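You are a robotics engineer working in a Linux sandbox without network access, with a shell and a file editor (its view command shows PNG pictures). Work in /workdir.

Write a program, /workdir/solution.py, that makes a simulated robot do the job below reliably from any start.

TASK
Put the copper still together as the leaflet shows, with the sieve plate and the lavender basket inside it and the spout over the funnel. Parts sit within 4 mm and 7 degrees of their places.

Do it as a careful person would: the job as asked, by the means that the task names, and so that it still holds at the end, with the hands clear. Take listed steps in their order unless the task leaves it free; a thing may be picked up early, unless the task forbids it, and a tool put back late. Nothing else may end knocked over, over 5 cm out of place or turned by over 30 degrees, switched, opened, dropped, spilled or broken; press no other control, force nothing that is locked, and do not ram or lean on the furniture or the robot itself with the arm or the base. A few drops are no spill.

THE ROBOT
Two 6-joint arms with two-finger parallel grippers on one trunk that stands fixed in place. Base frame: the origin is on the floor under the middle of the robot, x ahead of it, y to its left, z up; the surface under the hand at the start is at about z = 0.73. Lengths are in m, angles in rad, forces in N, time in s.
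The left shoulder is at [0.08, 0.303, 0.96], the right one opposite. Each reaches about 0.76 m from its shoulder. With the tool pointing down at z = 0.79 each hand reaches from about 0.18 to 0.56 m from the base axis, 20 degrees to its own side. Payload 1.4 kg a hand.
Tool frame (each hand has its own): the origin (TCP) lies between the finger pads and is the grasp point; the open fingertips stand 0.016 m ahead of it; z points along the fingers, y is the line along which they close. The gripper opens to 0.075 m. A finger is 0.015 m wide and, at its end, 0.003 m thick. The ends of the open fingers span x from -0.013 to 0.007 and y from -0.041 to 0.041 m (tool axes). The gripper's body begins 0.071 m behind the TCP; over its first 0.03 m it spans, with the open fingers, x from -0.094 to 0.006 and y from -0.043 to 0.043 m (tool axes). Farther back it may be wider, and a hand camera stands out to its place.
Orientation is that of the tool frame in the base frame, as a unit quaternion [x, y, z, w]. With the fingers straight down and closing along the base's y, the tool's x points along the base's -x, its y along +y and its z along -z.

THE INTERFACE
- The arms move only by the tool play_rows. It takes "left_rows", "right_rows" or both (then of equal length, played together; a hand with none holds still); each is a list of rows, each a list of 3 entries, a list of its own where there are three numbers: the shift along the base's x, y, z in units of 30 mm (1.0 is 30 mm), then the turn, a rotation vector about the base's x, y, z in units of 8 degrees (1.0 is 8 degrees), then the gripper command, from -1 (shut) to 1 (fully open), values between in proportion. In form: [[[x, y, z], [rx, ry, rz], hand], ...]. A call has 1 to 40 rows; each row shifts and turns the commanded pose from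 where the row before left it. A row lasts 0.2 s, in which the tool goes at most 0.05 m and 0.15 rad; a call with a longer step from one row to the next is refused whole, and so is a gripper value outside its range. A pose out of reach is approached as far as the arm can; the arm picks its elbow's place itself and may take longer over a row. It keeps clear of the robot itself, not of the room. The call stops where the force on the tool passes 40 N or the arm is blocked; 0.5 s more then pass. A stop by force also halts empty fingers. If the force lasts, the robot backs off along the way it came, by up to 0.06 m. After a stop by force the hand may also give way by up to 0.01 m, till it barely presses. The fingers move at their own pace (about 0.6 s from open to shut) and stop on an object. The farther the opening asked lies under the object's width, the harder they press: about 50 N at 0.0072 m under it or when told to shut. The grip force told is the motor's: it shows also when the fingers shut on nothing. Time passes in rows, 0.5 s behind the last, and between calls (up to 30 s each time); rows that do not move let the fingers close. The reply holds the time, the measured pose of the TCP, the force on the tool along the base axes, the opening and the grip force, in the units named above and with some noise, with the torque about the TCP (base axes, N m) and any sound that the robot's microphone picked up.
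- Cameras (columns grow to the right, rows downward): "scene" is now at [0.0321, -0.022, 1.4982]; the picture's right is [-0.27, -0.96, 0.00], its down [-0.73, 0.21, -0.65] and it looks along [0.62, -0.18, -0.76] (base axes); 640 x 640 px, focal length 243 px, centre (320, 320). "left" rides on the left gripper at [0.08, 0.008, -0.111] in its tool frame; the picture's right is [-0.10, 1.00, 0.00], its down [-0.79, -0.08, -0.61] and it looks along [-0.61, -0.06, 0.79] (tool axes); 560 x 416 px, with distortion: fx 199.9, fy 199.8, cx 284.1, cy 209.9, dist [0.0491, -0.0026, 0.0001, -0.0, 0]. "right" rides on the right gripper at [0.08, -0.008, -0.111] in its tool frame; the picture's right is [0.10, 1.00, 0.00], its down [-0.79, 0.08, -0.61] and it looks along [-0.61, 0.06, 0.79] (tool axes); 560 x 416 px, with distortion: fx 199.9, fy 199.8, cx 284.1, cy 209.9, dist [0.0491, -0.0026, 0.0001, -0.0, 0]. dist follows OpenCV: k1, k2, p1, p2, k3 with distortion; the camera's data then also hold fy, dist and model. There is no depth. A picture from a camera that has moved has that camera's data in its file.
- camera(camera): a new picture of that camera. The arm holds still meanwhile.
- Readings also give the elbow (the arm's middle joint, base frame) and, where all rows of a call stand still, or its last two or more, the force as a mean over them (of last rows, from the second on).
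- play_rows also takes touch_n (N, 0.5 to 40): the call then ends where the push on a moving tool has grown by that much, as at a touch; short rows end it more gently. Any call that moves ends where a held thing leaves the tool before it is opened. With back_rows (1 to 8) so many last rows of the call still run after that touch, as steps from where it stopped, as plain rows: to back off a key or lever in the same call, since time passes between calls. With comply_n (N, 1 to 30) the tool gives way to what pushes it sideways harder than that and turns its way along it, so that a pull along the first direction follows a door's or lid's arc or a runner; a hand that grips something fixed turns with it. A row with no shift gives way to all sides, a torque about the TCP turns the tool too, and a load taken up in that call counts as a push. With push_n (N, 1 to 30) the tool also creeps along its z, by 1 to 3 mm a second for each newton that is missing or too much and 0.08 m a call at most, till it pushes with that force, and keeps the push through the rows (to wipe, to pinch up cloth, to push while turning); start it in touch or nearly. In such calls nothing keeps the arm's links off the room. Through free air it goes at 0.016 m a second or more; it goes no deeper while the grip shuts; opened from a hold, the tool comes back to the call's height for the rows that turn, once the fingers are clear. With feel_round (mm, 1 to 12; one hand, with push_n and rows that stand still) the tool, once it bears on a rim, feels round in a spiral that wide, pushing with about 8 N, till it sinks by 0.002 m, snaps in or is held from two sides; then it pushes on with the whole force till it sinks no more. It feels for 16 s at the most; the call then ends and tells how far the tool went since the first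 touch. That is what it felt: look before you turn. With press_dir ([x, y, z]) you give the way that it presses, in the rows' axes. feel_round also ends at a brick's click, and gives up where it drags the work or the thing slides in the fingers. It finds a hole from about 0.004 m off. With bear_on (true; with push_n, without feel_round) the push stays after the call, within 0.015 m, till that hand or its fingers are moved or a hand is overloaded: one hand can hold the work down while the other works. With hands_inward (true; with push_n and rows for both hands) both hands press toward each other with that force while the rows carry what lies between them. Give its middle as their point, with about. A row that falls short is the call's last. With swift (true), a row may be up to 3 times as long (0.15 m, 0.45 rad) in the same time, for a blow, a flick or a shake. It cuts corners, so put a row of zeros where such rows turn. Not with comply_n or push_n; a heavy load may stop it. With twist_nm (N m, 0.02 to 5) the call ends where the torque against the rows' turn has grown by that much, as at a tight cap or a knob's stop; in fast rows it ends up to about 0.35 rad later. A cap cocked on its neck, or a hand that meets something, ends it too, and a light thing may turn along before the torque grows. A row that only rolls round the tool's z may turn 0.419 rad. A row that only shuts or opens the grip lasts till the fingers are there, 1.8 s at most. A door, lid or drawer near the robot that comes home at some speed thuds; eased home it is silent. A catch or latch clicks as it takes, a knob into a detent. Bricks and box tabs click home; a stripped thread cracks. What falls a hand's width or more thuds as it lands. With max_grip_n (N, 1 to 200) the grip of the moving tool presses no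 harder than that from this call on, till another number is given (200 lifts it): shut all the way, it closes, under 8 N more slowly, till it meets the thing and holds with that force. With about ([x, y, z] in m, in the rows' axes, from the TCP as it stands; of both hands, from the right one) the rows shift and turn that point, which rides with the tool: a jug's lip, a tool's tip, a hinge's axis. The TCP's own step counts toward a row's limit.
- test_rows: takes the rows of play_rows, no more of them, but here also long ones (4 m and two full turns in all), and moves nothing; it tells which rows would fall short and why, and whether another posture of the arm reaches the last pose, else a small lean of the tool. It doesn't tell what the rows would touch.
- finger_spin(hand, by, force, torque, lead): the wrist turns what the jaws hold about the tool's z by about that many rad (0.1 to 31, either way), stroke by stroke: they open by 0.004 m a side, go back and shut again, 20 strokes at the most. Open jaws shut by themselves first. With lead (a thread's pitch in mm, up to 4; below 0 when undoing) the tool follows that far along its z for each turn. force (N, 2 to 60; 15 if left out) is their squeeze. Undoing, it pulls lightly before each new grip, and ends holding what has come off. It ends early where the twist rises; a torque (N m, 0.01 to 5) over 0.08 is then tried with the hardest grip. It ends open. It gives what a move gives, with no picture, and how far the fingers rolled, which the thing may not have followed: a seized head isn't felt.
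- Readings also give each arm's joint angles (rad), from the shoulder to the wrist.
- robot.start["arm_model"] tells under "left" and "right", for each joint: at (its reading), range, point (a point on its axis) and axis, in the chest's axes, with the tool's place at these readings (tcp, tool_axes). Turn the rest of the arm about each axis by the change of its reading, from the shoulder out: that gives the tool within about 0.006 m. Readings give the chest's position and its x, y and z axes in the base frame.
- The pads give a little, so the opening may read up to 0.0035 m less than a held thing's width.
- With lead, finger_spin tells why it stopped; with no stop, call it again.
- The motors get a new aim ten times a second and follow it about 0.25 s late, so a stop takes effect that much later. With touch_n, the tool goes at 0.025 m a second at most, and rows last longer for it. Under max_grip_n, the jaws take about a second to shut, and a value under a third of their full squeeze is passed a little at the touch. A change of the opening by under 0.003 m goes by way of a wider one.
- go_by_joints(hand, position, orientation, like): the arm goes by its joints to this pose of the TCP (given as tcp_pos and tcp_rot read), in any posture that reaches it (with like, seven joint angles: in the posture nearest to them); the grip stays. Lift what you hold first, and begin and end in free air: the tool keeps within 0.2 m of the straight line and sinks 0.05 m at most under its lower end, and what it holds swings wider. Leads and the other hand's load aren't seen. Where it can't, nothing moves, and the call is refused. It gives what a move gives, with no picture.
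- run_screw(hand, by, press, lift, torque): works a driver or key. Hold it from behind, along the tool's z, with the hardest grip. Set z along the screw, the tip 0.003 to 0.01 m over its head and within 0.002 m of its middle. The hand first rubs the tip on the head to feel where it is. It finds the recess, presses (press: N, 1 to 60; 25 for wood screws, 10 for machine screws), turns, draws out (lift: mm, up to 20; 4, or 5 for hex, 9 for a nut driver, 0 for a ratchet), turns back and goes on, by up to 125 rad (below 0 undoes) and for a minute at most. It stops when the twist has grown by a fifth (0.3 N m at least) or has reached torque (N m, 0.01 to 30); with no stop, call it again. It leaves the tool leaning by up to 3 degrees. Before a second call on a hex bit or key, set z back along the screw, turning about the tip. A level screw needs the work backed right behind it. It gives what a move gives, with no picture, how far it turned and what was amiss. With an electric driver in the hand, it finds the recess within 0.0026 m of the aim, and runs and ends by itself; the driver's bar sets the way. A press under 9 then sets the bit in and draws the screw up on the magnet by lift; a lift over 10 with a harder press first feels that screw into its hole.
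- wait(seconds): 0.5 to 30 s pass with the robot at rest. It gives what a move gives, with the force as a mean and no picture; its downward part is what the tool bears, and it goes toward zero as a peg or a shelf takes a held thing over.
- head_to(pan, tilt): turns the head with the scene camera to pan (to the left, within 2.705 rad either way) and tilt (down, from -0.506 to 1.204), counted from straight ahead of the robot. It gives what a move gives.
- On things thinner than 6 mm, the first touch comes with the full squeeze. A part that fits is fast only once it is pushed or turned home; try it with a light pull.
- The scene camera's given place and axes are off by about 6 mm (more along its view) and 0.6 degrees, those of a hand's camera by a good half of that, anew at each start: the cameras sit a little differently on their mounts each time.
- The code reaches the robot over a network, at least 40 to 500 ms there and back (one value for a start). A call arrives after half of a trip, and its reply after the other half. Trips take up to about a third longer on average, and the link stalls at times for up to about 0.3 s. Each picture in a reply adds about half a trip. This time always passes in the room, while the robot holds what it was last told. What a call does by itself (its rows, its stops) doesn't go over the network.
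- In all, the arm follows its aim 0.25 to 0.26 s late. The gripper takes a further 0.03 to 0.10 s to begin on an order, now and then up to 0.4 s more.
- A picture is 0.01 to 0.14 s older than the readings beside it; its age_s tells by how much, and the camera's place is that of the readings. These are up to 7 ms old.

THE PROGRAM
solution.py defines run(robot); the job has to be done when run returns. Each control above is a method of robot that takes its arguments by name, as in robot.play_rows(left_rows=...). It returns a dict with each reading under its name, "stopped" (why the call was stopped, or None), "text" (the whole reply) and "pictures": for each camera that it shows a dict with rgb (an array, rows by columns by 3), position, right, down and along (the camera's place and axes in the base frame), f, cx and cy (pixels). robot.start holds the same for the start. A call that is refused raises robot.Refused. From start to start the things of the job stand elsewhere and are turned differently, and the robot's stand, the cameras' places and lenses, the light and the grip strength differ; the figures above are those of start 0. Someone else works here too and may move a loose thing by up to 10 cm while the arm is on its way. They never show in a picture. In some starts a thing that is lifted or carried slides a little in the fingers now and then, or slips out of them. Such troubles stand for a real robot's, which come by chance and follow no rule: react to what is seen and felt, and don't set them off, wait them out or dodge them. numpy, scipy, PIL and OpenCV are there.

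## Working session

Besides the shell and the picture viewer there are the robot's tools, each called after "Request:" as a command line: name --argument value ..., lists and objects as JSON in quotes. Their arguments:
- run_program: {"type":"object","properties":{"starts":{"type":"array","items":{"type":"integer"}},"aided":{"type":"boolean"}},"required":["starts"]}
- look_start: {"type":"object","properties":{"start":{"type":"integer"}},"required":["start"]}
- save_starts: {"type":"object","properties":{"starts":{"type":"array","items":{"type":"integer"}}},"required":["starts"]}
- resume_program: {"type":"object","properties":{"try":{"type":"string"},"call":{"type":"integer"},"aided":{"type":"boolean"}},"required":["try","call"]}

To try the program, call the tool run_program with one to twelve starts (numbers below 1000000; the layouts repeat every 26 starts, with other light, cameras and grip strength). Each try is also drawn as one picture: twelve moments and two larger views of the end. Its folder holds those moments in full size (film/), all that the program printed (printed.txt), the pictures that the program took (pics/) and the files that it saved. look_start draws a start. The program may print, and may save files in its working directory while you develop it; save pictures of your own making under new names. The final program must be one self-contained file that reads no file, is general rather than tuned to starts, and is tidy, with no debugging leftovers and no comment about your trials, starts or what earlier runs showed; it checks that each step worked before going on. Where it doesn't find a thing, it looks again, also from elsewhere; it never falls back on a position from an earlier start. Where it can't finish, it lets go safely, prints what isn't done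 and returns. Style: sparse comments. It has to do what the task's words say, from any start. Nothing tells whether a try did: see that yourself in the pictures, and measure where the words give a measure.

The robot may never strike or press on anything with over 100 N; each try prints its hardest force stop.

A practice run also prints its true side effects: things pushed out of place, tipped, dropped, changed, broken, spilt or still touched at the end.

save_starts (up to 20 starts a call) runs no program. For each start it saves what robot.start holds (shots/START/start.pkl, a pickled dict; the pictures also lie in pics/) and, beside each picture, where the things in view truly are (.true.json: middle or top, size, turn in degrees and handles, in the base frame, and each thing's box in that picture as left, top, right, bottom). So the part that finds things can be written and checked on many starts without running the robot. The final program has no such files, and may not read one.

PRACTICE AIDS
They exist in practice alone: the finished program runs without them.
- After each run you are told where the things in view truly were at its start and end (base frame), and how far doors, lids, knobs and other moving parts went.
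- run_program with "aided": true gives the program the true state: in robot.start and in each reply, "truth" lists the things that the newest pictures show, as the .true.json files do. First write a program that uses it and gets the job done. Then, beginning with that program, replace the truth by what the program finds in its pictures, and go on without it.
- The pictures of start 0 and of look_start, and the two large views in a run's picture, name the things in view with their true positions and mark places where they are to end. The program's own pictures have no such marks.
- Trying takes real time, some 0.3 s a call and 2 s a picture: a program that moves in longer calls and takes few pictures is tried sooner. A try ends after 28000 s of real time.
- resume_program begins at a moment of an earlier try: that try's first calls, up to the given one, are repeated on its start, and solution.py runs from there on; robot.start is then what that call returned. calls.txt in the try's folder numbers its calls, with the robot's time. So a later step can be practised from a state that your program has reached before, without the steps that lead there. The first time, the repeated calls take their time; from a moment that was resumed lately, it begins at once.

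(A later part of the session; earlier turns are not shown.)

View /workdir/pics/a.png

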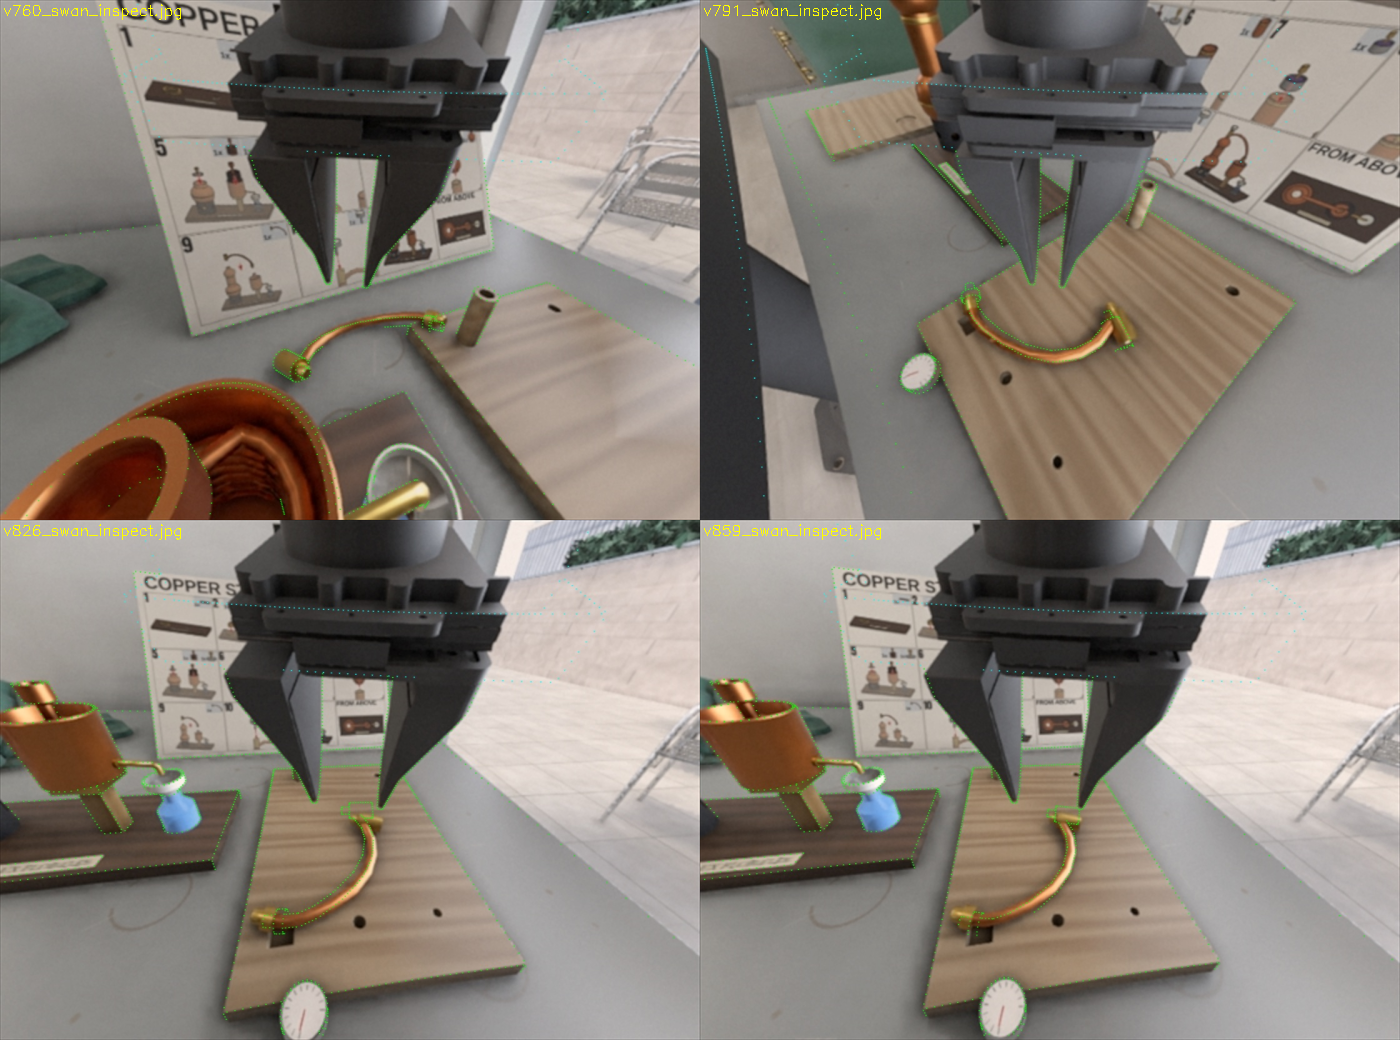

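```bash
cd /workdir; ls runs/025_start6/pics | sed -n '1,8p;580,586p' | tr '\n' ' '; grep -c camera runs/025_start6/calls.txt; cat src/g_find.py
```

```text
000_left.json 000_left.png 000_right.json 000_right.png 000_scene.json 000_scene.png 005_scene.json 005_scene.png 990_right.png 992_right.json 992_right.png 995_right.json 995_right.png 997_right.json 997_right.png 290


# ---------------------------------------------------------------- finding things

SUPPORTS = ('table', 'base', 'boiler board', 'cooler board')
TELLTALES = ({WALNUT}, {COPPER}, {PURPLE, BLUE, BRASS}, {BLACK, PINE, WHITE})


def grid(centre, half, step, levels):
    xs, ys = (c + np.arange(-round(h / step), round(h / step) + 1) * step for c, h in zip(centre, half))
    return np.stack(np.meshgrid(xs, ys, levels, indexing='ij'), -1)


class Clues:
    """What a view offers to a search: edges by direction, colours, and the pixels that nothing explains yet."""

    def __init__(self, view):
        self.view, self.bins = view, view.tint_bins(cv2.blur(view.rgb, (2, 2)) if view.name in HANDS else view.rgb)
        gx, gy = gradients(view)
        xx, xy, yy = dot(gx, gx), dot(gx, gy), dot(gy, gy)
        across = [np.sqrt(np.maximum(c * c * xx + 2 * c * s * xy + s * s * yy, 0)).astype(np.float32)
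                  for c, s in turns(2, np.arange(8) * np.pi / 8)[:, :2, 0]]
        strength = (np.maximum(across[d] - 1.5 * across[d - 4], 0) for d in range(8))
        self.edges = np.array([cv2.dilate((255 * e / (e + 10)).astype(np.uint8), np.ones((3, 3))) for e in strength])
        self.busy = np.clip(np.sqrt(xx + yy) / 15 - 0.3, 0, 1)
        self.green = cv2.blur(LIKENESS[GREEN][self.bins], (5, 5)) > 0.7
        self.free = None

    def explain(self, layout):
        view = self.view
        view.blockers, free = layout, 1 - cv2.dilate(self.green.astype(np.uint8), np.ones((5, 5)))
        for name, shape, T in layout:
            if name in SUPPORTS:
                for p in Outline(view, shape, T, name, 2).pixels:
                    cv2.circle(free, p.round().astype(int), 2, 0, -1)
            if view.may_show(shape, T):
                for hull in shape.hulls[name in SUPPORTS:]:
                    corners = cv2.convexHull(view.project(apply(T, hull))[0].round().astype(np.int32))
                    cv2.fillConvexPoly(free, corners, 0)
                    cv2.polylines(free, [corners], True, 0, 2)
        self.free = free

    def interest(self, shape, points):
        """How much unexplained detail in the shape's colours lies where these points show, and whether they show."""
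        colours = next(list(c & shape.colours) for c in TELLTALES if c & shape.colours)
        detail = 1 if WALNUT in colours else self.busy + 0.15 * (1 - LIKENESS[[GREY, PINE]].max(0)[self.bins])
        image = (LIKENESS[colours].max(0) ** 3)[self.bins] * self.free * detail
        blur = min(shape.radius / 4, 0.01) * self.view.f[0] / (self.view.pose[2, 3] - TABLE + 0.05)
        image, room = (cv2.GaussianBlur(a.astype(np.float32), (0, 0), blur) for a in (image, self.free))
        pixels, inside = self.view.project(points)
        x, y = np.moveaxis(pixels.astype(int) * inside[..., None], -1, 0)
        return np.sqrt(image[y, x] / (room[y, x] + 0.05)), inside * room[y, x]

    def scan(self, shape, T, shifts):
        """The evidence for the shape at each small shift from a pose."""
        outline = Outline(self.view, shape, T, spacing=3, alone=True)
        centre, (width, height) = apply(T, shape.centre), self.view.size
        moves = np.rint(self.view.project(centre + shifts)[0] - self.view.project(centre)[0]).astype(int) @ (1, width)
        on, near, far = ((np.rint(outline.pixels + s * outline.normal).astype(int) @ (1, width) + moves[:, None])
                         .clip(0, width * height - 1) for s in (0, -2, 2))
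        direction = np.rint(np.arctan2(*outline.normal.T[::-1]) * 8 / np.pi).astype(int) % 8
        fits = self.edges.reshape(8, -1)[direction, on] / np.float32(255)
        for at, colour in ((near, outline.rows[:, 12]), (far, outline.rows[:, 13])):
            fits *= 0.15 + 0.85 * LIKENESS[colour.astype(int), self.bins.ravel()[at]]
        return ((fits - 0.2) * self.free.ravel()[on]) @ outline.weight


def fit(shape, T, prior, views):
    """Refines a pose on the edges of several views. Returns it with its support and the number of edges behind that."""
    total, firm = np.zeros(6), np.linalg.inv(prior)
    for reach, blurs in ((6, (3, 2, 1.5)), (3, (1.5, 1, 0.8)), (2, (0.8, 0.7))):
        outlines = [o.search(reach) for o in (Outline(view, shape, T) for view in views) if len(o)]
        slopes, step = [o.jacobian @ lever(apply(T, shape.centre)) for o in outlines], np.zeros(6)
        for blur in blurs:
            H, b = firm.copy(), -firm @ (total + step)
            for outline, J in zip(outlines, slopes):
                sure, miss = outline.match(J @ step, blur)
                H, b = H + 0.5 * (J.T * sure) @ J / blur ** 2, b + 0.5 * (J.T * sure) @ miss / blur ** 2
            step += np.linalg.solve(H, b)
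        T, total = nudged(T @ frame(shape.centre), step) @ frame(-shape.centre), total + step
    weight = sum(o.weight.sum() for o in outlines)
    return T, sum(o.match(J @ step, 0.8)[0].sum() for o, J in zip(outlines, slopes)) / (weight + 10), weight


def seeds(shape, clues, places, count, tried=()):
    """The most promising of these places (x, y, level, 3) for the middle of a shape."""
    values, shares = zip(*(c.interest(shape, places) for c in clues))
    score = (np.sum(np.multiply(values, shares), 0) / (np.sum(shares, 0) + 0.7)).max(2)
    score = cv2.GaussianBlur(score, (0, 0), 70 * shape.radius, borderType=cv2.BORDER_CONSTANT)
    found = []
    while len(found) < count and score.max() > 0:
        best = places[np.unravel_index(score.argmax(), score.shape)][0, :2]
        score[norm(places[:, :, 0, :2] - best, axis=-1) < 0.015 + min(shape.radius / 3, 0.02)] = 0
        if all(norm(best - spot) > 0.008 for spot in tried):
            found.append(best)
    return found


def ground_map(clues, places, worth, unexplained=True):
    """The mean worth of the colours that the views show at these places."""
    total, weight = 0, 0.05
    for clue in clues:
        pixels, inside = clue.view.project(places)
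        x, y = np.moveaxis(pixels.astype(int) * inside[..., None], -1, 0)
        share = inside * (clue.free[y, x] | (clue.green[y, x] & (not unexplained))) * 0.3 / norm(places - clue.view.pose[:3, 3], axis=-1)
        total, weight = total + share * worth[clue.bins[y, x]], weight + share
    return total / weight


def best_patch(values, places, half):
    """Middle and rotation of the rectangle that covers the most value on a grid."""
    step, options = norm(places[1, 0] - places[0, 0]), []
    cells = grid((0, 0), [norm(half)] * 2, step, [0])[:, :, 0]
    for R in spins(45, np.pi):
        kernel = (abs(cells @ R)[..., :2] < half).all(-1)
        score = cv2.filter2D(values, -1, kernel / kernel.sum(), borderType=cv2.BORDER_CONSTANT)
        options.append((score.max(), places.reshape(-1, 3)[score.argmax(), :2], R))
    return max(options, key=lambda o: o[0])[1:]


def best_views(clues, point, count):
    def merit(clue):
        pixel, inside = clue.view.project(point)
        x, y = np.clip(pixel.astype(int), 8, clue.view.size - 8)
        return inside * (0.02 + clue.free[y - 8:y + 8, x - 8:x + 8].mean()) / norm(point - clue.view.pose[:3, 3])
    return [c for c in sorted(clues, key=merit, reverse=True)[:count] if merit(c) > 0]


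def candidates(shape, clues, spots, rotations, floors, prior, keep, looks=5):
    """Fitted poses near these spots, as (support, edges, pose), best first."""
    reach, step = (0.012 + shape.radius / 5, 0.002) if shape.radius < 0.1 else (0.024, 0.004)
    rough, corners = [], np.vstack(shape.hulls)
    for spot in spots:
        shifts = grid((0, 0), (reach, reach), step, floors(spot)).reshape(-1, 3)
        views = best_views(clues, np.r_[spot, TABLE + shape.centre[2]], 3 if shape.radius < 0.1 else 4)
        for R in rotations if views else ():
            T = frame(np.r_[spot - (R @ shape.centre)[:2], TABLE - (corners @ R[2]).min()], R)
            score = sum(c.scan(shape, T, shifts) for c in views)
            rough.append((score.max(), shifted(T, shifts[score.argmax()])))
    rough.sort(key=lambda r: -r[0])
    tried, fitted = [], []
    for score, T in rough:
        if len(tried) < keep and not any(norm(difference(T, U) * (1, 1, 1, 0.02, 0.02, 0.02)) < 0.007 for U in tried):
            tried.append(T)
            T, support, weight = fit(shape, T, prior, [c.view for c in best_views(clues, apply(T, shape.centre), looks)])
            fitted.append((support, weight, T))
    return sorted(fitted, key=lambda f: -f[0])
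```

```bash
cd /workdir; ls; wc -l src/*.py; cat solution.py; cat dev/stub.py
```

```text
dev
lay.py
pics
runs
shots
solution.py
src
start0
   341 src/a_geom.py
    78 src/b_arm.py
   113 src/c_shapes.py
   172 src/d_view.py
   244 src/e_belief.py
    71 src/f_rig.py
   147 src/g_find.py
   383 src/h_world.py
   320 src/i_plan.py
   530 src/j_task.py
  2399 total
import sys,os; os.environ['OMP_NUM_THREADS']=os.environ['OPENBLAS_NUM_THREADS']='1'; sys.path.insert(0,'/workdir/dev')
from spy import *
def run(robot): go(robot,lambda r:Dropper(r,lambda g:g.choice(list(PARTS),5,False)))
import sys,os; os.environ['OMP_NUM_THREADS']=os.environ['OPENBLAS_NUM_THREADS']='1'; sys.path.insert(0,'/workdir/dev')
from spy import *
def run(robot): go(robot)
```

```bash
cd /workdir; cat src/a_geom.py src/b_arm.py src/c_shapes.py
```

```text
"""Assembles the copper still: model-based vision, self-calibration, regrasp planning and guarded insertion."""
import collections
import functools
import itertools

import cv2
import numpy as np
from scipy.sparse.csgraph import dijkstra
from scipy.spatial import ConvexHull

cv2.setNumThreads(1)
MM, DEG = 1e-3, np.pi / 180
X, Y, Z = np.eye(3)
TABLE = 0.73
norm = np.linalg.norm


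# ---------------------------------------------------------------- geometry

def rot(vector):
    return cv2.Rodrigues(np.asarray(vector, float))[0]


def rotvec(R):
    axis = np.array([R[2, 1] - R[1, 2], R[0, 2] - R[2, 0], R[1, 0] - R[0, 1]]) / 2
    sine, cosine = norm(axis), (R[0, 0] + R[1, 1] + R[2, 2] - 1) / 2
    if sine < 1e-6:
        return axis if cosine > 0 else cv2.Rodrigues(np.ascontiguousarray(R[:3, :3]))[0].ravel()
    return axis * np.arctan2(sine, cosine) / sine


def turns(axis, angles):
    """Rotation matrices about the x, y or z axis (0, 1, 2) for an array of angles."""
    c, s = np.cos(angles), np.sin(angles)
    i, j = (axis + 1) % 3, (axis + 2) % 3
    R = np.zeros(np.shape(angles) + (3, 3))
    R[..., axis, axis], R[..., i, i], R[..., j, j], R[..., i, j], R[..., j, i] = 1, c, c, -s, s
    return R


def spins(count, period=2 * np.pi):
    return turns(2, np.arange(count) * period / count)


def frame(p=(0, 0, 0), R=np.eye(3)):
    T = np.zeros(np.broadcast_shapes(np.shape(p)[:-1], np.shape(R)[:-2]) + (4, 4))
    T[..., :3, :3], T[..., :3, 3], T[..., 3, 3] = R, p, 1
    return T


def flat(x, y, z, yaw=0.0):
    return frame((x, y, z), turns(2, yaw))


def inv(T):
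    R = np.swapaxes(T[..., :3, :3], -1, -2)
    return frame(-(R @ T[..., :3, 3:])[..., 0], R)


def apply(T, points):
    return points @ np.swapaxes(T[..., :3, :3], -1, -2) + (T[..., None, :3, 3] if T.ndim > 2 else T[:3, 3])


def shifted(T, by):
    return frame(T[..., :3, 3] + by, T[..., :3, :3])


def nudged(T, twist):
    return frame(T[:3, 3] + twist[:3], rot(twist[3:]) @ T[:3, :3])


def difference(A, B):
    return np.r_[A[:3, 3] - B[:3, 3], rotvec(A[:3, :3] @ B[:3, :3].T)]


def unit(v):
    return v / (norm(v, axis=-1, keepdims=True) + 1e-12)


def cross(a, b):
    return a[..., [1, 2, 0]] * b[..., [2, 0, 1]] - a[..., [2, 0, 1]] * b[..., [1, 2, 0]]


def dot(a, b):
    return np.einsum('...i,...i->...', a, b)


def skew(v):
    return np.array([[0, -v[2], v[1]], [v[2], 0, -v[0]], [-v[1], v[0], 0]])


def lever(p):
    """Turns a twist about the point p into a twist about the origin."""
    A = np.eye(6)
    A[:3, 3:] = skew(p)
    return A


def aligning(a, b):
    """The smallest rotation that takes the direction a to b."""
    axis = cross(a, b)
    if norm(axis) < 1e-9:
        return np.eye(3) if a @ b > 0 else rot(np.pi * unit(cross(a, a[[1, 2, 0]] + 0.1 * X)))
    return rot(unit(axis) * np.arctan2(norm(axis), a @ b))


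def tilt_of(T):
    return np.arccos(np.clip(T[..., 2, 2], -1, 1))


def yaw_of(T):
    return np.arctan2(T[..., 1, 0] - T[..., 0, 1], T[..., 0, 0] + T[..., 1, 1])


def wrap(angle, period=2 * np.pi):
    return (angle + period / 2) % period - period / 2


def spread(lengths, step):
    """Evenly spaced samples on several curves: the curve of each sample and its fraction along it."""
    counts = np.ceil(np.asarray(lengths) / step).astype(int)
    which = np.repeat(np.arange(len(counts)), counts)
    return which, (np.arange(len(which)) - (np.cumsum(counts) - counts)[which] + 0.5) / counts[which]


def segment_distance(points, a, b):
    """Distances from points (..., n, 3) to segments (..., m, 3), as (..., n, m)."""
    d, p = (b - a)[..., None, :, :], points[..., None, :] - a[..., None, :, :]
    t = np.clip(dot(p, d) / (dot(d, d) + 1e-12), 0, 1)
    return norm(p - t[..., None] * d, axis=-1)


ANY, COPPER, BRASS, BLUE, PURPLE, BLACK, WHITE, STEEL, PINE, WALNUT, GREY, GREEN = range(12)


def edge_rows(point, tangent, side, lift, near, far, tag):
    """Edge samples: place, direction, the side facing away from colour `near`, a way off the surface, colours."""
    rows = np.empty((len(point), 15))
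    rows[:, :3], rows[:, 3:6], rows[:, 6:9], rows[:, 9:12] = point, tangent, side, lift
    rows[:, 12], rows[:, 13], rows[:, 14] = near, far, tag
    return rows


class Lathe:
    """A solid of revolution. Profile in mm, from the bottom outwards and up; a third entry changes the colour."""

    def __init__(self, profile, at=(0, 0, 0), vague=()):
        self.at, self.vague = np.array(at) * MM, list(vague)
        self.rz = np.array([p[:2] for p in profile], float) * MM
        self.colour = np.array(list(itertools.accumulate(profile[:-1], lambda c, p: p[2] if p[2:] else c, initial=0))[1:])
        self.length = norm(np.diff(self.rz, axis=0), axis=1)
        self.along = np.diff(self.rz, axis=0) / self.length[:, None]
        self.normal = self.along[:, ::-1] * (1, -1)
        self.offset = dot(self.normal, self.rz[:-1])

    @staticmethod
    def swept(rz, phi):
        return np.stack([rz[:, 0] * np.cos(phi), rz[:, 0] * np.sin(phi), rz[:, 1]], 1)

    def edges(self, eye, step):
        eye = eye - self.at
        rho, phi0 = np.hypot(*eye[:2]) + 1e-9, np.arctan2(eye[1], eye[0])
        cosine = (self.offset - self.normal[:, 1] * eye[2]) / (self.normal[:, 0] * rho + 1e-12)
        k, t = spread(self.length * (abs(cosine) < 1) * (self.length > 0.4 * step), step)
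        phi = phi0 + np.r_[np.arccos(cosine[k]), -np.arccos(cosine[k])]
        k, t = np.tile(k, 2), np.tile(t, 2)
        out = self.swept(self.normal[k], phi)
        flanks = edge_rows(self.swept(self.rz[k] + self.along[k] * (t * self.length[k])[:, None], phi) + self.at,
                           self.swept(self.along[k], phi), out, out, self.colour[k], ANY, k + t)
        radii = self.rz[1:-1, 0].copy()
        radii[[v - 1 for v in self.vague]] = 0
        k, t = spread(2 * np.pi * radii, step)
        phi = phi0 + 2 * np.pi * t
        point = self.swept(self.rz[k + 1], phi)
        n0, n1 = self.swept(self.normal[k], phi), self.swept(self.normal[k + 1], phi)
        front0, front1 = dot(n0, eye - point) > 0, dot(n1, eye - point) > 0
        c0, c1 = self.colour[k], self.colour[k + 1]
        both = front0 & front1
        keep = (both & ((dot(n0, n1) < 0.6) | (c0 != c1))) | (
            (front0 != front1) & (dot(self.normal[k], self.along[k + 1]) < 0))
        side = np.where(both[:, None], self.swept(self.along[k] + self.along[k + 1], phi), n0 + n1)
        rims = edge_rows(point + self.at, np.stack([-np.sin(phi), np.cos(phi), 0 * phi], 1), side, unit(n0 + n1),
                         np.where(front0, c0, c1), np.where(both, c1, ANY), k + 1)
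        return np.vstack([flanks, rims[keep]])

    def hides(self, eye, points):
        o, d = eye - self.at, points - eye
        nr, nz = self.normal.T
        c, dz = self.offset - nz * o[2], nz * d[:, 2:]
        dd, od, oo = dot(d[:, :2], d[:, :2])[:, None], (d[:, :2] @ o[:2])[:, None], o[:2] @ o[:2]
        a, b = nr ** 2 * dd - dz ** 2 + 1e-18, nr ** 2 * od + dz * c
        disc = c * c * dd + 2 * c * dz * od + dz * dz * oo - nr ** 2 * (oo * dd - od * od)
        root = abs(nr) * np.sqrt(np.maximum(disc, 0))
        t = np.array([-b - root, -b + root]) / a
        r = np.sqrt(np.maximum(oo + t * (2 * od + t * dd), 0)) - self.rz[:-1, 0]
        z = o[2] + t * d[:, 2:] - self.rz[:-1, 1]
        s = r * self.along[:, 0] + z * self.along[:, 1]
        return ((t > 0) & (t < 1) & (s >= 0) & (s <= self.length) & (abs(r * nr + z * nz) < 1e-6)).any((0, 2))

    def cloud(self, step):
        k, t = spread(self.length, step)
        rz = np.vstack([self.rz[k] + self.along[k] * (t * self.length[k])[:, None], self.rz[1:-1]])
        k, t = spread(2 * np.pi * rz[:, 0], step)
        return self.swept(rz[k], 2 * np.pi * t) + self.at


class Hull:
    """A convex solid from its corners in mm."""

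    def __init__(self, corners, colour, crease=0.6):
        self.corners, self.colour, self.crease = np.array(corners, float) * MM, colour, crease
        hull = ConvexHull(self.corners)
        self.triangles, planes = hull.simplices, hull.equations
        self.planes = planes[np.unique(planes.round(6), axis=0, return_index=True)[1]]
        pairs = [(f, g) for f, near in enumerate(hull.neighbors) for g in near
                 if f < g and planes[f, :3] @ planes[g, :3] < 0.99999]
        self.ends = np.array([np.intersect1d(*hull.simplices[[f, g]]) for f, g in pairs])
        self.faces = planes[np.array(pairs), :3]

    def edges(self, eye, step):
        a, b = self.corners[self.ends.T]
        front = dot(self.faces, (eye - a)[:, None]) > 0
        both = front.all(1)
        keep = np.where(both, dot(self.faces[:, 0], self.faces[:, 1]) < self.crease, front.any(1))
        k, t = spread(norm(b - a, axis=1) * keep, step)
        out = unit(self.faces.sum(1))[k]
        side = np.where(both[k, None], (self.faces[:, 1] - self.faces[:, 0])[k], out)
        return edge_rows(a[k] + (b - a)[k] * t[:, None], unit(b - a)[k], side, out, self.colour,
                         np.where(both[k], self.colour, ANY), k + t)

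    def hides(self, eye, points):
        rate = (points - eye) @ self.planes[:, :3].T
        t = -(self.planes[:, :3] @ eye + self.planes[:, 3]) / (rate + 1e-15)
        return np.where(rate < 0, t, 0).max(1, initial=0) < np.where(rate >= 0, t, 1).min(1, initial=1)

    def distance(self, points):
        return (points @ self.planes[:, :3].T + self.planes[:, 3]).max(-1)

    def cloud(self, step):
        points = []
        for a, b, c in self.corners[self.triangles]:
            a, b, c = max([(a, b, c), (b, c, a), (c, a, b)], key=lambda t: -norm(t[1] - t[2]))
            for s in np.linspace(0, 1, int(max(norm(b - a), norm(c - a)) / step) + 2):
                points.append(np.linspace(a + s * (b - a), a + s * (c - a), int(s * norm(b - c) / step) + 2))
        return np.vstack(points)


def box(x, y, z, colour):
    return Hull(list(itertools.product(x, y, z)), colour)


class Tube:
    """A round tube along a path in mm."""

    def __init__(self, path, radius, colour):
        self.path, self.radius, self.colour = np.array(path, float) * MM, radius * MM, colour

    def samples(self, step):
        d = np.diff(self.path, axis=0)
        k, t = spread(norm(d, axis=1), step)
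        return self.path[k] + d[k] * t[:, None], unit(d)[k], k + t

    def edges(self, eye, step):
        centre, tangent, tag = self.samples(step)
        out = unit(cross(tangent, eye - centre))
        return np.vstack([edge_rows(centre + s * self.radius * out, tangent, s * out, s * out, self.colour, ANY, tag)
                          for s in (1, -1)])

    def hides(self, eye, points):
        centres = self.samples(0.7 * self.radius)[0]
        return segment_distance(centres, np.broadcast_to(eye, points.shape), points).min(0) < self.radius

    def cloud(self, step):
        centre, tangent, _ = self.samples(step)
        u = unit(cross(tangent, Y + 0.01 * X))
        v = cross(tangent, u)
        return np.vstack([centre + self.radius * (np.cos(a) * u + np.sin(a) * v) for a in np.arange(8) * np.pi / 4])


class Mark:
    """A closed outline on a level face, anticlockwise in mm: the rim of a hole or a label."""

    def __init__(self, outline, z, inside, outside):
        self.path = np.array([(*p, z) for p in list(outline) + [outline[0]]], float) * MM
        self.colour, self.outside = inside, outside

    def edges(self, eye, step):
        d = np.diff(self.path, axis=0)
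        run = np.r_[0, np.cumsum(norm(d, axis=1))]
        place = np.interp(spread(run[-1:], step)[1] * run[-1], run, np.arange(len(run)))
        k = place.astype(int)
        return edge_rows(self.path[k] + d[k] * (place - k)[:, None], unit(d)[k], cross(unit(d)[k], Z), Z,
                         self.colour, self.outside, place)

    def hides(self, eye, points):
        return np.zeros(len(points), bool)

    def cloud(self, step):
        return self.path


def circle(x, y, r):
    return [(x + r * np.cos(a), y + r * np.sin(a)) for a in np.arange(48) * np.pi / 24]


def rectangle(x, y, a, b):
    return [(x - a, y - b), (x + a, y - b), (x + a, y + b), (x - a, y + b)]


def thinned(points, step):
    return points[np.unique(np.floor(points / step).astype(int), axis=0, return_index=True)[1]]


class Shape:
    def __init__(self, *pieces, step=3 * MM):
        self.pieces, clouds = pieces, [p.cloud(step) for p in pieces]
        self.cloud = thinned(np.vstack(clouds), 0.8 * step)
        self.centre = (self.cloud.min(0) + self.cloud.max(0)) / 2
        self.radius = norm(self.cloud - self.centre, axis=1).max() + step / 2
        self.girth = np.median(np.ptp(self.cloud, axis=0))
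        hulls = [ConvexHull(np.vstack([c, c - 0.1 * MM * Z]) if isinstance(p, Mark) else c) for p, c in zip(pieces, clouds)]
        self.hulls, self.planes = [h.points[h.vertices] for h in hulls], [h.equations for h in hulls]
        self.colours = {int(c) for p in pieces for c in np.ravel(p.colour)}

    def distance(self, points):
        """Roughly how far points lie outside the convex pieces."""
        return np.min([(points @ planes[:, :3].T + planes[:, 3]).max(-1) for planes in self.planes], 0)

    def hides(self, eye, points):
        hidden = np.zeros(len(points), bool)
        near = np.flatnonzero(segment_distance(self.centre[None], np.broadcast_to(eye, points.shape), points)[0]
                              < self.radius)
        if len(near):
            hidden[near] = np.any([p.hides(eye, points[near]) for p in self.pieces], 0)
        return hidden

    def edges(self, eye, step):
        parts = [p.edges(eye, step) for p in self.pieces]
        rows = np.vstack(parts)
        rows[:, 14] += 100 * np.repeat(np.arange(len(parts)), [len(p) for p in parts])
        return rows[~self.hides(eye, rows[:, :3] + 0.25 * MM * rows[:, 9:12])]


# ---------------------------------------------------------------- the arms

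HANDS = {'left': 1, 'right': -1}
DOWN = np.diag([-1.0, 1.0, -1.0])
UPPER_ARM, FOREARM, WRIST, TOOL = 0.264, np.array([0.245, 0, 0.06]), 0.074, np.array([0.044, 0, 0.1663])
LOWEST = np.array([-2.5, -1.53, 0.035, -1.535, -1.535, -2.059])
HIGHEST = np.array([2.5, 2.05, 3.05, 1.535, 1.535, 2.059])
OPEN = 0.075


def other(hand):
    return 'left' if hand == 'right' else 'right'


def root(hand):
    return np.array([0.06, 0.3 * HANDS[hand], 0.96])


def chain(hand, q):
    """For joint angles (..., 6): a point on each joint's axis, the axes and the tool's pose."""
    swing = turns(2, q[..., 0])
    shoulder = root(hand) + 0.02 * swing[..., 0]
    elbow = shoulder + UPPER_ARM * (swing @ turns(1, q[..., 1]))[..., 2]
    pitch = elbow + swing @ turns(1, q[..., 1] + q[..., 2] - np.pi / 2) @ FOREARM
    link = swing @ turns(1, q[..., 1:4].sum(-1) - np.pi)
    wrist = pitch - WRIST * link[..., 2]
    flange = link @ turns(0, q[..., 4])
    R = flange @ turns(2, q[..., 5]) @ DOWN
    points = np.stack([root(hand) + 0 * wrist, shoulder, elbow, pitch, wrist, wrist], -2)
    axes = np.stack([swing[..., 2], swing[..., 1], swing[..., 1], swing[..., 1], link[..., 0], flange[..., 2]], -2)
    return points, axes, frame(wrist + R @ TOOL, R)


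def forward(hand, q):
    return chain(hand, q)[2]


def inverse(hand, T):
    """Joint angles for tool poses (..., 4, 4) and how far they are from the nearest limit (below 0: out of reach)."""
    wrist = T[..., :3, 3] - T[..., :3, :3] @ TOOL - root(hand)
    swing = np.arctan2(wrist[..., 1], wrist[..., 0])
    M = turns(2, -swing) @ T[..., :3, :3] @ DOWN
    pitch = np.arctan2(M[..., 0, 2], M[..., 2, 2])
    r = np.hypot(wrist[..., 0], wrist[..., 1]) - 0.02 + WRIST * np.sin(pitch)
    z = wrist[..., 2] + WRIST * np.cos(pitch)
    fore = norm(FOREARM)
    cosine = (r * r + z * z - UPPER_ARM ** 2 - fore ** 2) / (2 * UPPER_ARM * fore)
    bend = np.arccos(np.clip(cosine, -1, 1))
    shoulder = np.arctan2(r, z) - np.arctan2(fore * np.sin(bend), UPPER_ARM + fore * np.cos(bend))
    elbow = bend + np.arctan2(FOREARM[2], FOREARM[0])
    q = np.stack([swing, shoulder, elbow, pitch + np.pi - shoulder - elbow,
                  -np.arcsin(np.clip(M[..., 1, 2], -1, 1)), np.arctan2(M[..., 1, 0], M[..., 1, 1])], -1)
    return q, np.minimum(np.minimum(q - LOWEST, HIGHEST - q).min(-1), (bend - 0.25) / 2)


def sag(hand, q):
    """Gravity's torque on joints 2 to 6, one column each."""
    points, axes, T = chain(hand, q)
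    torque = dot(cross(points[4] + T[:3, :3] @ (0.01, 0, 0.06) - points, -Z), axes)
    for j, mass in enumerate((0.6, 0.5, 0.3)):
        torque[:j + 2] += mass * dot(cross(points[j + 1:j + 3].mean(0) - points, -Z), axes)[:j + 2]
    return np.diag(torque)[:, 1:]


def pointing(azimuth, lean):
    """The tool leaning away from straight down towards an azimuth, its fingers closing level."""
    return turns(2, azimuth) @ turns(1, -np.asarray(lean)) @ DOWN


def camera_mount(side):
    axes = np.array([[-0.0973 * side, 0.9953, 0], [-0.7877, -0.0769 * side, -0.6113], [-0.6084, -0.0597 * side, 0.7914]])
    u, _, v = np.linalg.svd(axes.T)
    return frame((0.080, 0.008 * side, -0.1113), u @ v)


MOUNT = {hand: camera_mount(side) for hand, side in HANDS.items()}


# ---------------------------------------------------------------- the kit (mm)

class Part:
    """A shape, where it belongs on its parent, how many ways round it fits (0: any) and where to pinch it."""

    def __init__(self, parent, seat, ways, grips, *pieces):
        self.parent, self.seat, self.ways, self.grips = parent, np.array(seat) * MM, ways, grips
        self.shape = Shape(*pieces)


SWAN_PATH = [(-52.2, 0, 72.4), (-35.9, 0, 81.8), (-18.5, 0, 84.9), (3.3, 0, 81.6), (22.7, 0, 71.8), (41.1, 0, 55),
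             (53.5, 0, 38.5), (59.3, 0, 25.7), (60, 0, 15)]
# A grip is a stretch of an axis and the width round it. The parts are listed in the leaflet's order.
PARTS = {
    'flask': Part('base', (97, 0, 10), 0, [(2, 27.5, 34), (38, 48, 17)],
                  Lathe([(0, 0, BLUE), (15.8, 0), (17, 1.3), (17, 27.7), (8.5, 38), (8.5, 48), (0, 48)])),
    'pillar': Part('base', (35, 0, 4), 4, [(35, 78, 18)], box((-9, 9), (-9, 9), (0, 78), PINE)),
    'burner': Part('base', (-85, 0, 16), 0, [(1, 17.5, 30)],
                   Lathe([(0, 0, BRASS), (14, 0), (15, 1), (15, 17.5), (12, 20.7), (7, 22), (7, 26), (2.8, 26, WHITE),
                          (2.8, 31), (0, 31)])),
    'funnel': Part('flask', (0, 0, 36), 0, [(21.6, 30, 34)],
                   Lathe([(2.5, 0, WHITE), (4.3, 0), (4.3, 9.4), (17, 21.6), (17, 30), (15.2, 30), (15.2, 23),
                          (2.5, 10.9), (2.5, 0.01)])),
    'stove': Part('base', (-85, 0, 16), 0, [(26, 48, 58)],
                  Lathe([(26.5, 0, BLACK), (29, 0), (29, 48), (26.5, 48), (26.5, 0.01)])),
    'bucket': Part('pillar', (0, 0, 68), 1, [(32, 69, 56.6)],
                   Lathe([(0, 10, COPPER), (28.3, 10), (28.3, 68.7), (27.5, 70), (26.2, 70), (25.8, 68), (25.8, 12.5),
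                          (0, 12.5)], vague=[6]),
                   box((-19, 19), (-19, 19), (0, 10), BRASS),
                   Tube([(28, 0, 20), (59.5, 0, 19), (62, 0, 16.5), (62, 0, 9)], 3, BRASS)),
    'boiler': Part('stove', (0, 0, 42), 0, [(56, 70, 42)],
                   Lathe([(0, 0, COPPER), (23.7, 0), (24.6, 1.9), (29.5, 5.6), (34.3, 13.1), (36.3, 24.1),
                          (36.6, 26.7, BRASS), (37.3, 28), (36.6, 29.3, COPPER), (34.8, 41.4), (27.4, 50.8), (21, 56),
                          (21, 70), (18.6, 70), (18.6, 56), (0, 56)], vague=[13, 14])),
    'coil': Part('bucket', (0, 0, 12.5), 0, [(65, 78, 18), (20, 42, 48)],
                 Lathe([(0, 0, COPPER), (23.6, 0), (24.9, 1.2), (24.9, 3), (24, 4), (24, 42), (18, 42), (18, 3), (4.3, 3),
                        (4.3, 65), (9, 65), (9, 78), (6.6, 78), (5.2, 75), (5.2, 68), (0, 68)], vague=[4, 5, 6, 7, 8])),
    'sieve': Part('boiler', (0, 0, 53.5), 0, [(16.4, 26, 12)],
                  Lathe([(0, 0, STEEL), (17, 0), (17, 2), (2.4, 2, BRASS), (2.4, 16.4), (6, 16.4), (6, 25.5), (5, 26.5),
                         (0, 26.5)])),
    'column': Part('boiler', (0, 0, 62), 0, [(22, 52, 42)],
                   Lathe([(13, 0, COPPER), (16.8, 0), (16.8, 8), (21, 8), (21, 43.5, BRASS), (21.6, 45), (21.6, 47.3),
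                          (21, 48.7, COPPER), (21, 52), (18.6, 52), (18.6, 25), (13, 25), (13, 0.01)], vague=[10, 11])),
    'basket': Part('column', (0, 0, 24), 0, [(28, 37.5, 12), (1, 16, 34.4)],
                   Lathe([(0, 0, ANY), (16, 0), (17.2, 1.1), (17.2, 16), (15.8, 15.8, PURPLE), (2.4, 15.2, ANY),
                          (2.4, 28, BRASS), (6, 28), (6, 37), (5, 38), (0, 38)], vague=[5])),
    'helmet': Part('column', (0, 0, 44), 0, [(46, 56, 18)],
                   Lathe([(0, 0, COPPER), (16.8, 0), (16.8, 8), (21, 8), (25.1, 12), (27.8, 19.7), (26.6, 28.1),
                          (20.3, 36.1), (11.8, 41.6), (9, 45.7), (9, 56), (6.6, 56), (5.2, 53), (5.2, 46), (0, 46)])),
    'swan': Part('helmet', (60, 0, -9), 1, [((-60, 0, 76), (-60, 0, 91), 18), ((-20, 0, 85), (0, 0, 82.3), 8.8)],
                 Lathe([(0, 56, COPPER), (4, 56), (4, 65, BRASS), (9, 65), (9, 91), (4.2, 91), (4.2, 77.5),
                        (0, 77.5)], at=(-60, 0, 0), vague=[6]),
                 Lathe([(0, 0, COPPER), (4, 0), (4, 9.3, BRASS), (8, 9.3), (8, 16), (0, 16)], at=(60, 0, 0)),
                 Tube(SWAN_PATH, 4.4, COPPER)),
    'thermometer': Part('swan', (-60, 0, 77.5), 0, [(21, 31, 26)],
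                        Lathe([(0, 0, STEEL), (2.9, 0), (2.9, 21), (13, 21), (13, 31), (12.2, 31, WHITE), (0, 31)])),
}
MAKESHIFT_GRIPS = {
    'pillar': [(0, 35, 18)], 'funnel': [(0, 9.4, 8.6)], 'stove': [(0, 26, 58)], 'bucket': [(10, 32, 56.6)],
    'boiler': [(0, 4, 54)], 'coil': [(0, 20, 48.5)], 'sieve': [(-1, 3, 34)], 'column': [(0, 8, 33.6), (8, 22, 42)],
    'helmet': [(0, 8, 33.6), (18, 26, 55)], 'thermometer': [(2, 19, 5.8)],
    'swan': [((60, 0, 9.3), (60, 0, 16), 16), ((-60, 0, 65), (-60, 0, 76), 18)]
            + [(SWAN_PATH[k], SWAN_PATH[k + 1], 8.8) for k in (1, 3, 4, 5)],
}
SHAPES = {name: part.shape for name, part in PARTS.items()} | {
    'base': Shape(box((-145, 145), (-60, 60), (0, 16), WALNUT),
                  Lathe([(16.3, 16, BRASS), (25.3, 16), (25.3, 20), (23.7, 22), (16.3, 22), (16.3, 16.01)], at=(-85, 0, 0)),
                  Mark(circle(97, 0, 18), 16, WALNUT, WALNUT), Mark(rectangle(35, 0, 9.6, 9.6), 16, WALNUT, WALNUT),
                  Mark(rectangle(0, -47, 45, 6.5), 16, WHITE, WALNUT)),
    'boiler board': Shape(box((-100, 100), (-145, 145), (0, 12), PINE)),
    'cooler board': Shape(box((-100, 100), (-145, 145), (0, 16), PINE),
                          Lathe([(0, 16, PINE), (9, 16), (9, 72), (0, 72)], at=(-60, 112, 0))),
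    'leaflet': Shape(Hull([(x, y, z) for x in (-210, 210) for y, z in ((-96, 0), (-92, 0), (44, 264), (40, 265))], ANY),
                     step=4 * MM),
    'table': Shape(Hull([(x, y, z) for x, y in rectangle(0, 0, 350, 530) for z in (0, -0.1)], GREY), step=0.05),
}
TUB = Shape(PARTS['bucket'].shape.pieces[0])


# ---------------------------------------------------------------- the gripper (mm, tool axes)

def finger(side):
    sections = [(15, -2.6, 6.6, -0.3, 2.6), (-12, -26, 6.9, -0.2, 6.9), (-30.2, -42.3, 7.8, 1.2, 13.3),
                (-48, -65.7, 8, 2.7, 20.5), (-55, -88.5, 8.1, 2.6, 22.6), (-67, -89, 8.5, 3.5, 22)]
    hulls = [Hull([(x, side * y, s[0]) for s in pair for x in s[1:3] for y in s[3:]], BLACK, crease=-2)
             for pair in zip(sections, sections[1:])]
    for hull in hulls:
        z = hull.corners[hull.ends, 2]
        real = (z[:, 0] != z[:, 1]) | (z[:, 0] > 0)
        hull.ends, hull.faces = hull.ends[real], hull.faces[real]
    return Shape(*hulls)


FINGERS = {side: finger(side) for side in (1, -1)}
PALM = Shape(box((-94, 8), (-60, 60), (-84, -67), BLACK), box((-94, 8), (-46, 46), (-101, -84), BLACK),
             box((-60, -20), (-40, 40), (-70, -60), BLACK),
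             Lathe([(0, -200, BLACK), (32, -200), (32, -101), (0, -101)], at=(-44, 0, 0)), step=6 * MM)
CAMERAS = {hand: Shape(Hull(apply(mount, box((-14, 14), (-14, 14), (-27, -1), BLACK).corners) / MM, BLACK),
                       Tube([(-15, 0, -118), apply(mount, -0.015 * Z) / MM], 8, BLACK), step=6 * MM)
           for hand, mount in MOUNT.items()}
LIMB_RADIUS = 0.047
PLATFORM = Shape(box((-170, 168), (-445, 445), (810, 842), BLACK), step=0.05)


def limbs(hand, q):
    """Centres of the spheres that cover an arm from its upper arm to its wrist."""
    points, axes, _ = chain(hand, q)
    shoulder, elbow, pitch, wrist = (points[..., k, :] for k in (1, 2, 3, 4))
    return np.stack([shoulder + t * (elbow - shoulder) for t in (0.6, 0.8)]
                    + [elbow + t * (pitch - elbow) for t in np.linspace(0, 1, 6)]
                    + [wrist, wrist + 0.04 * axes[..., 4, :]], -2)
```

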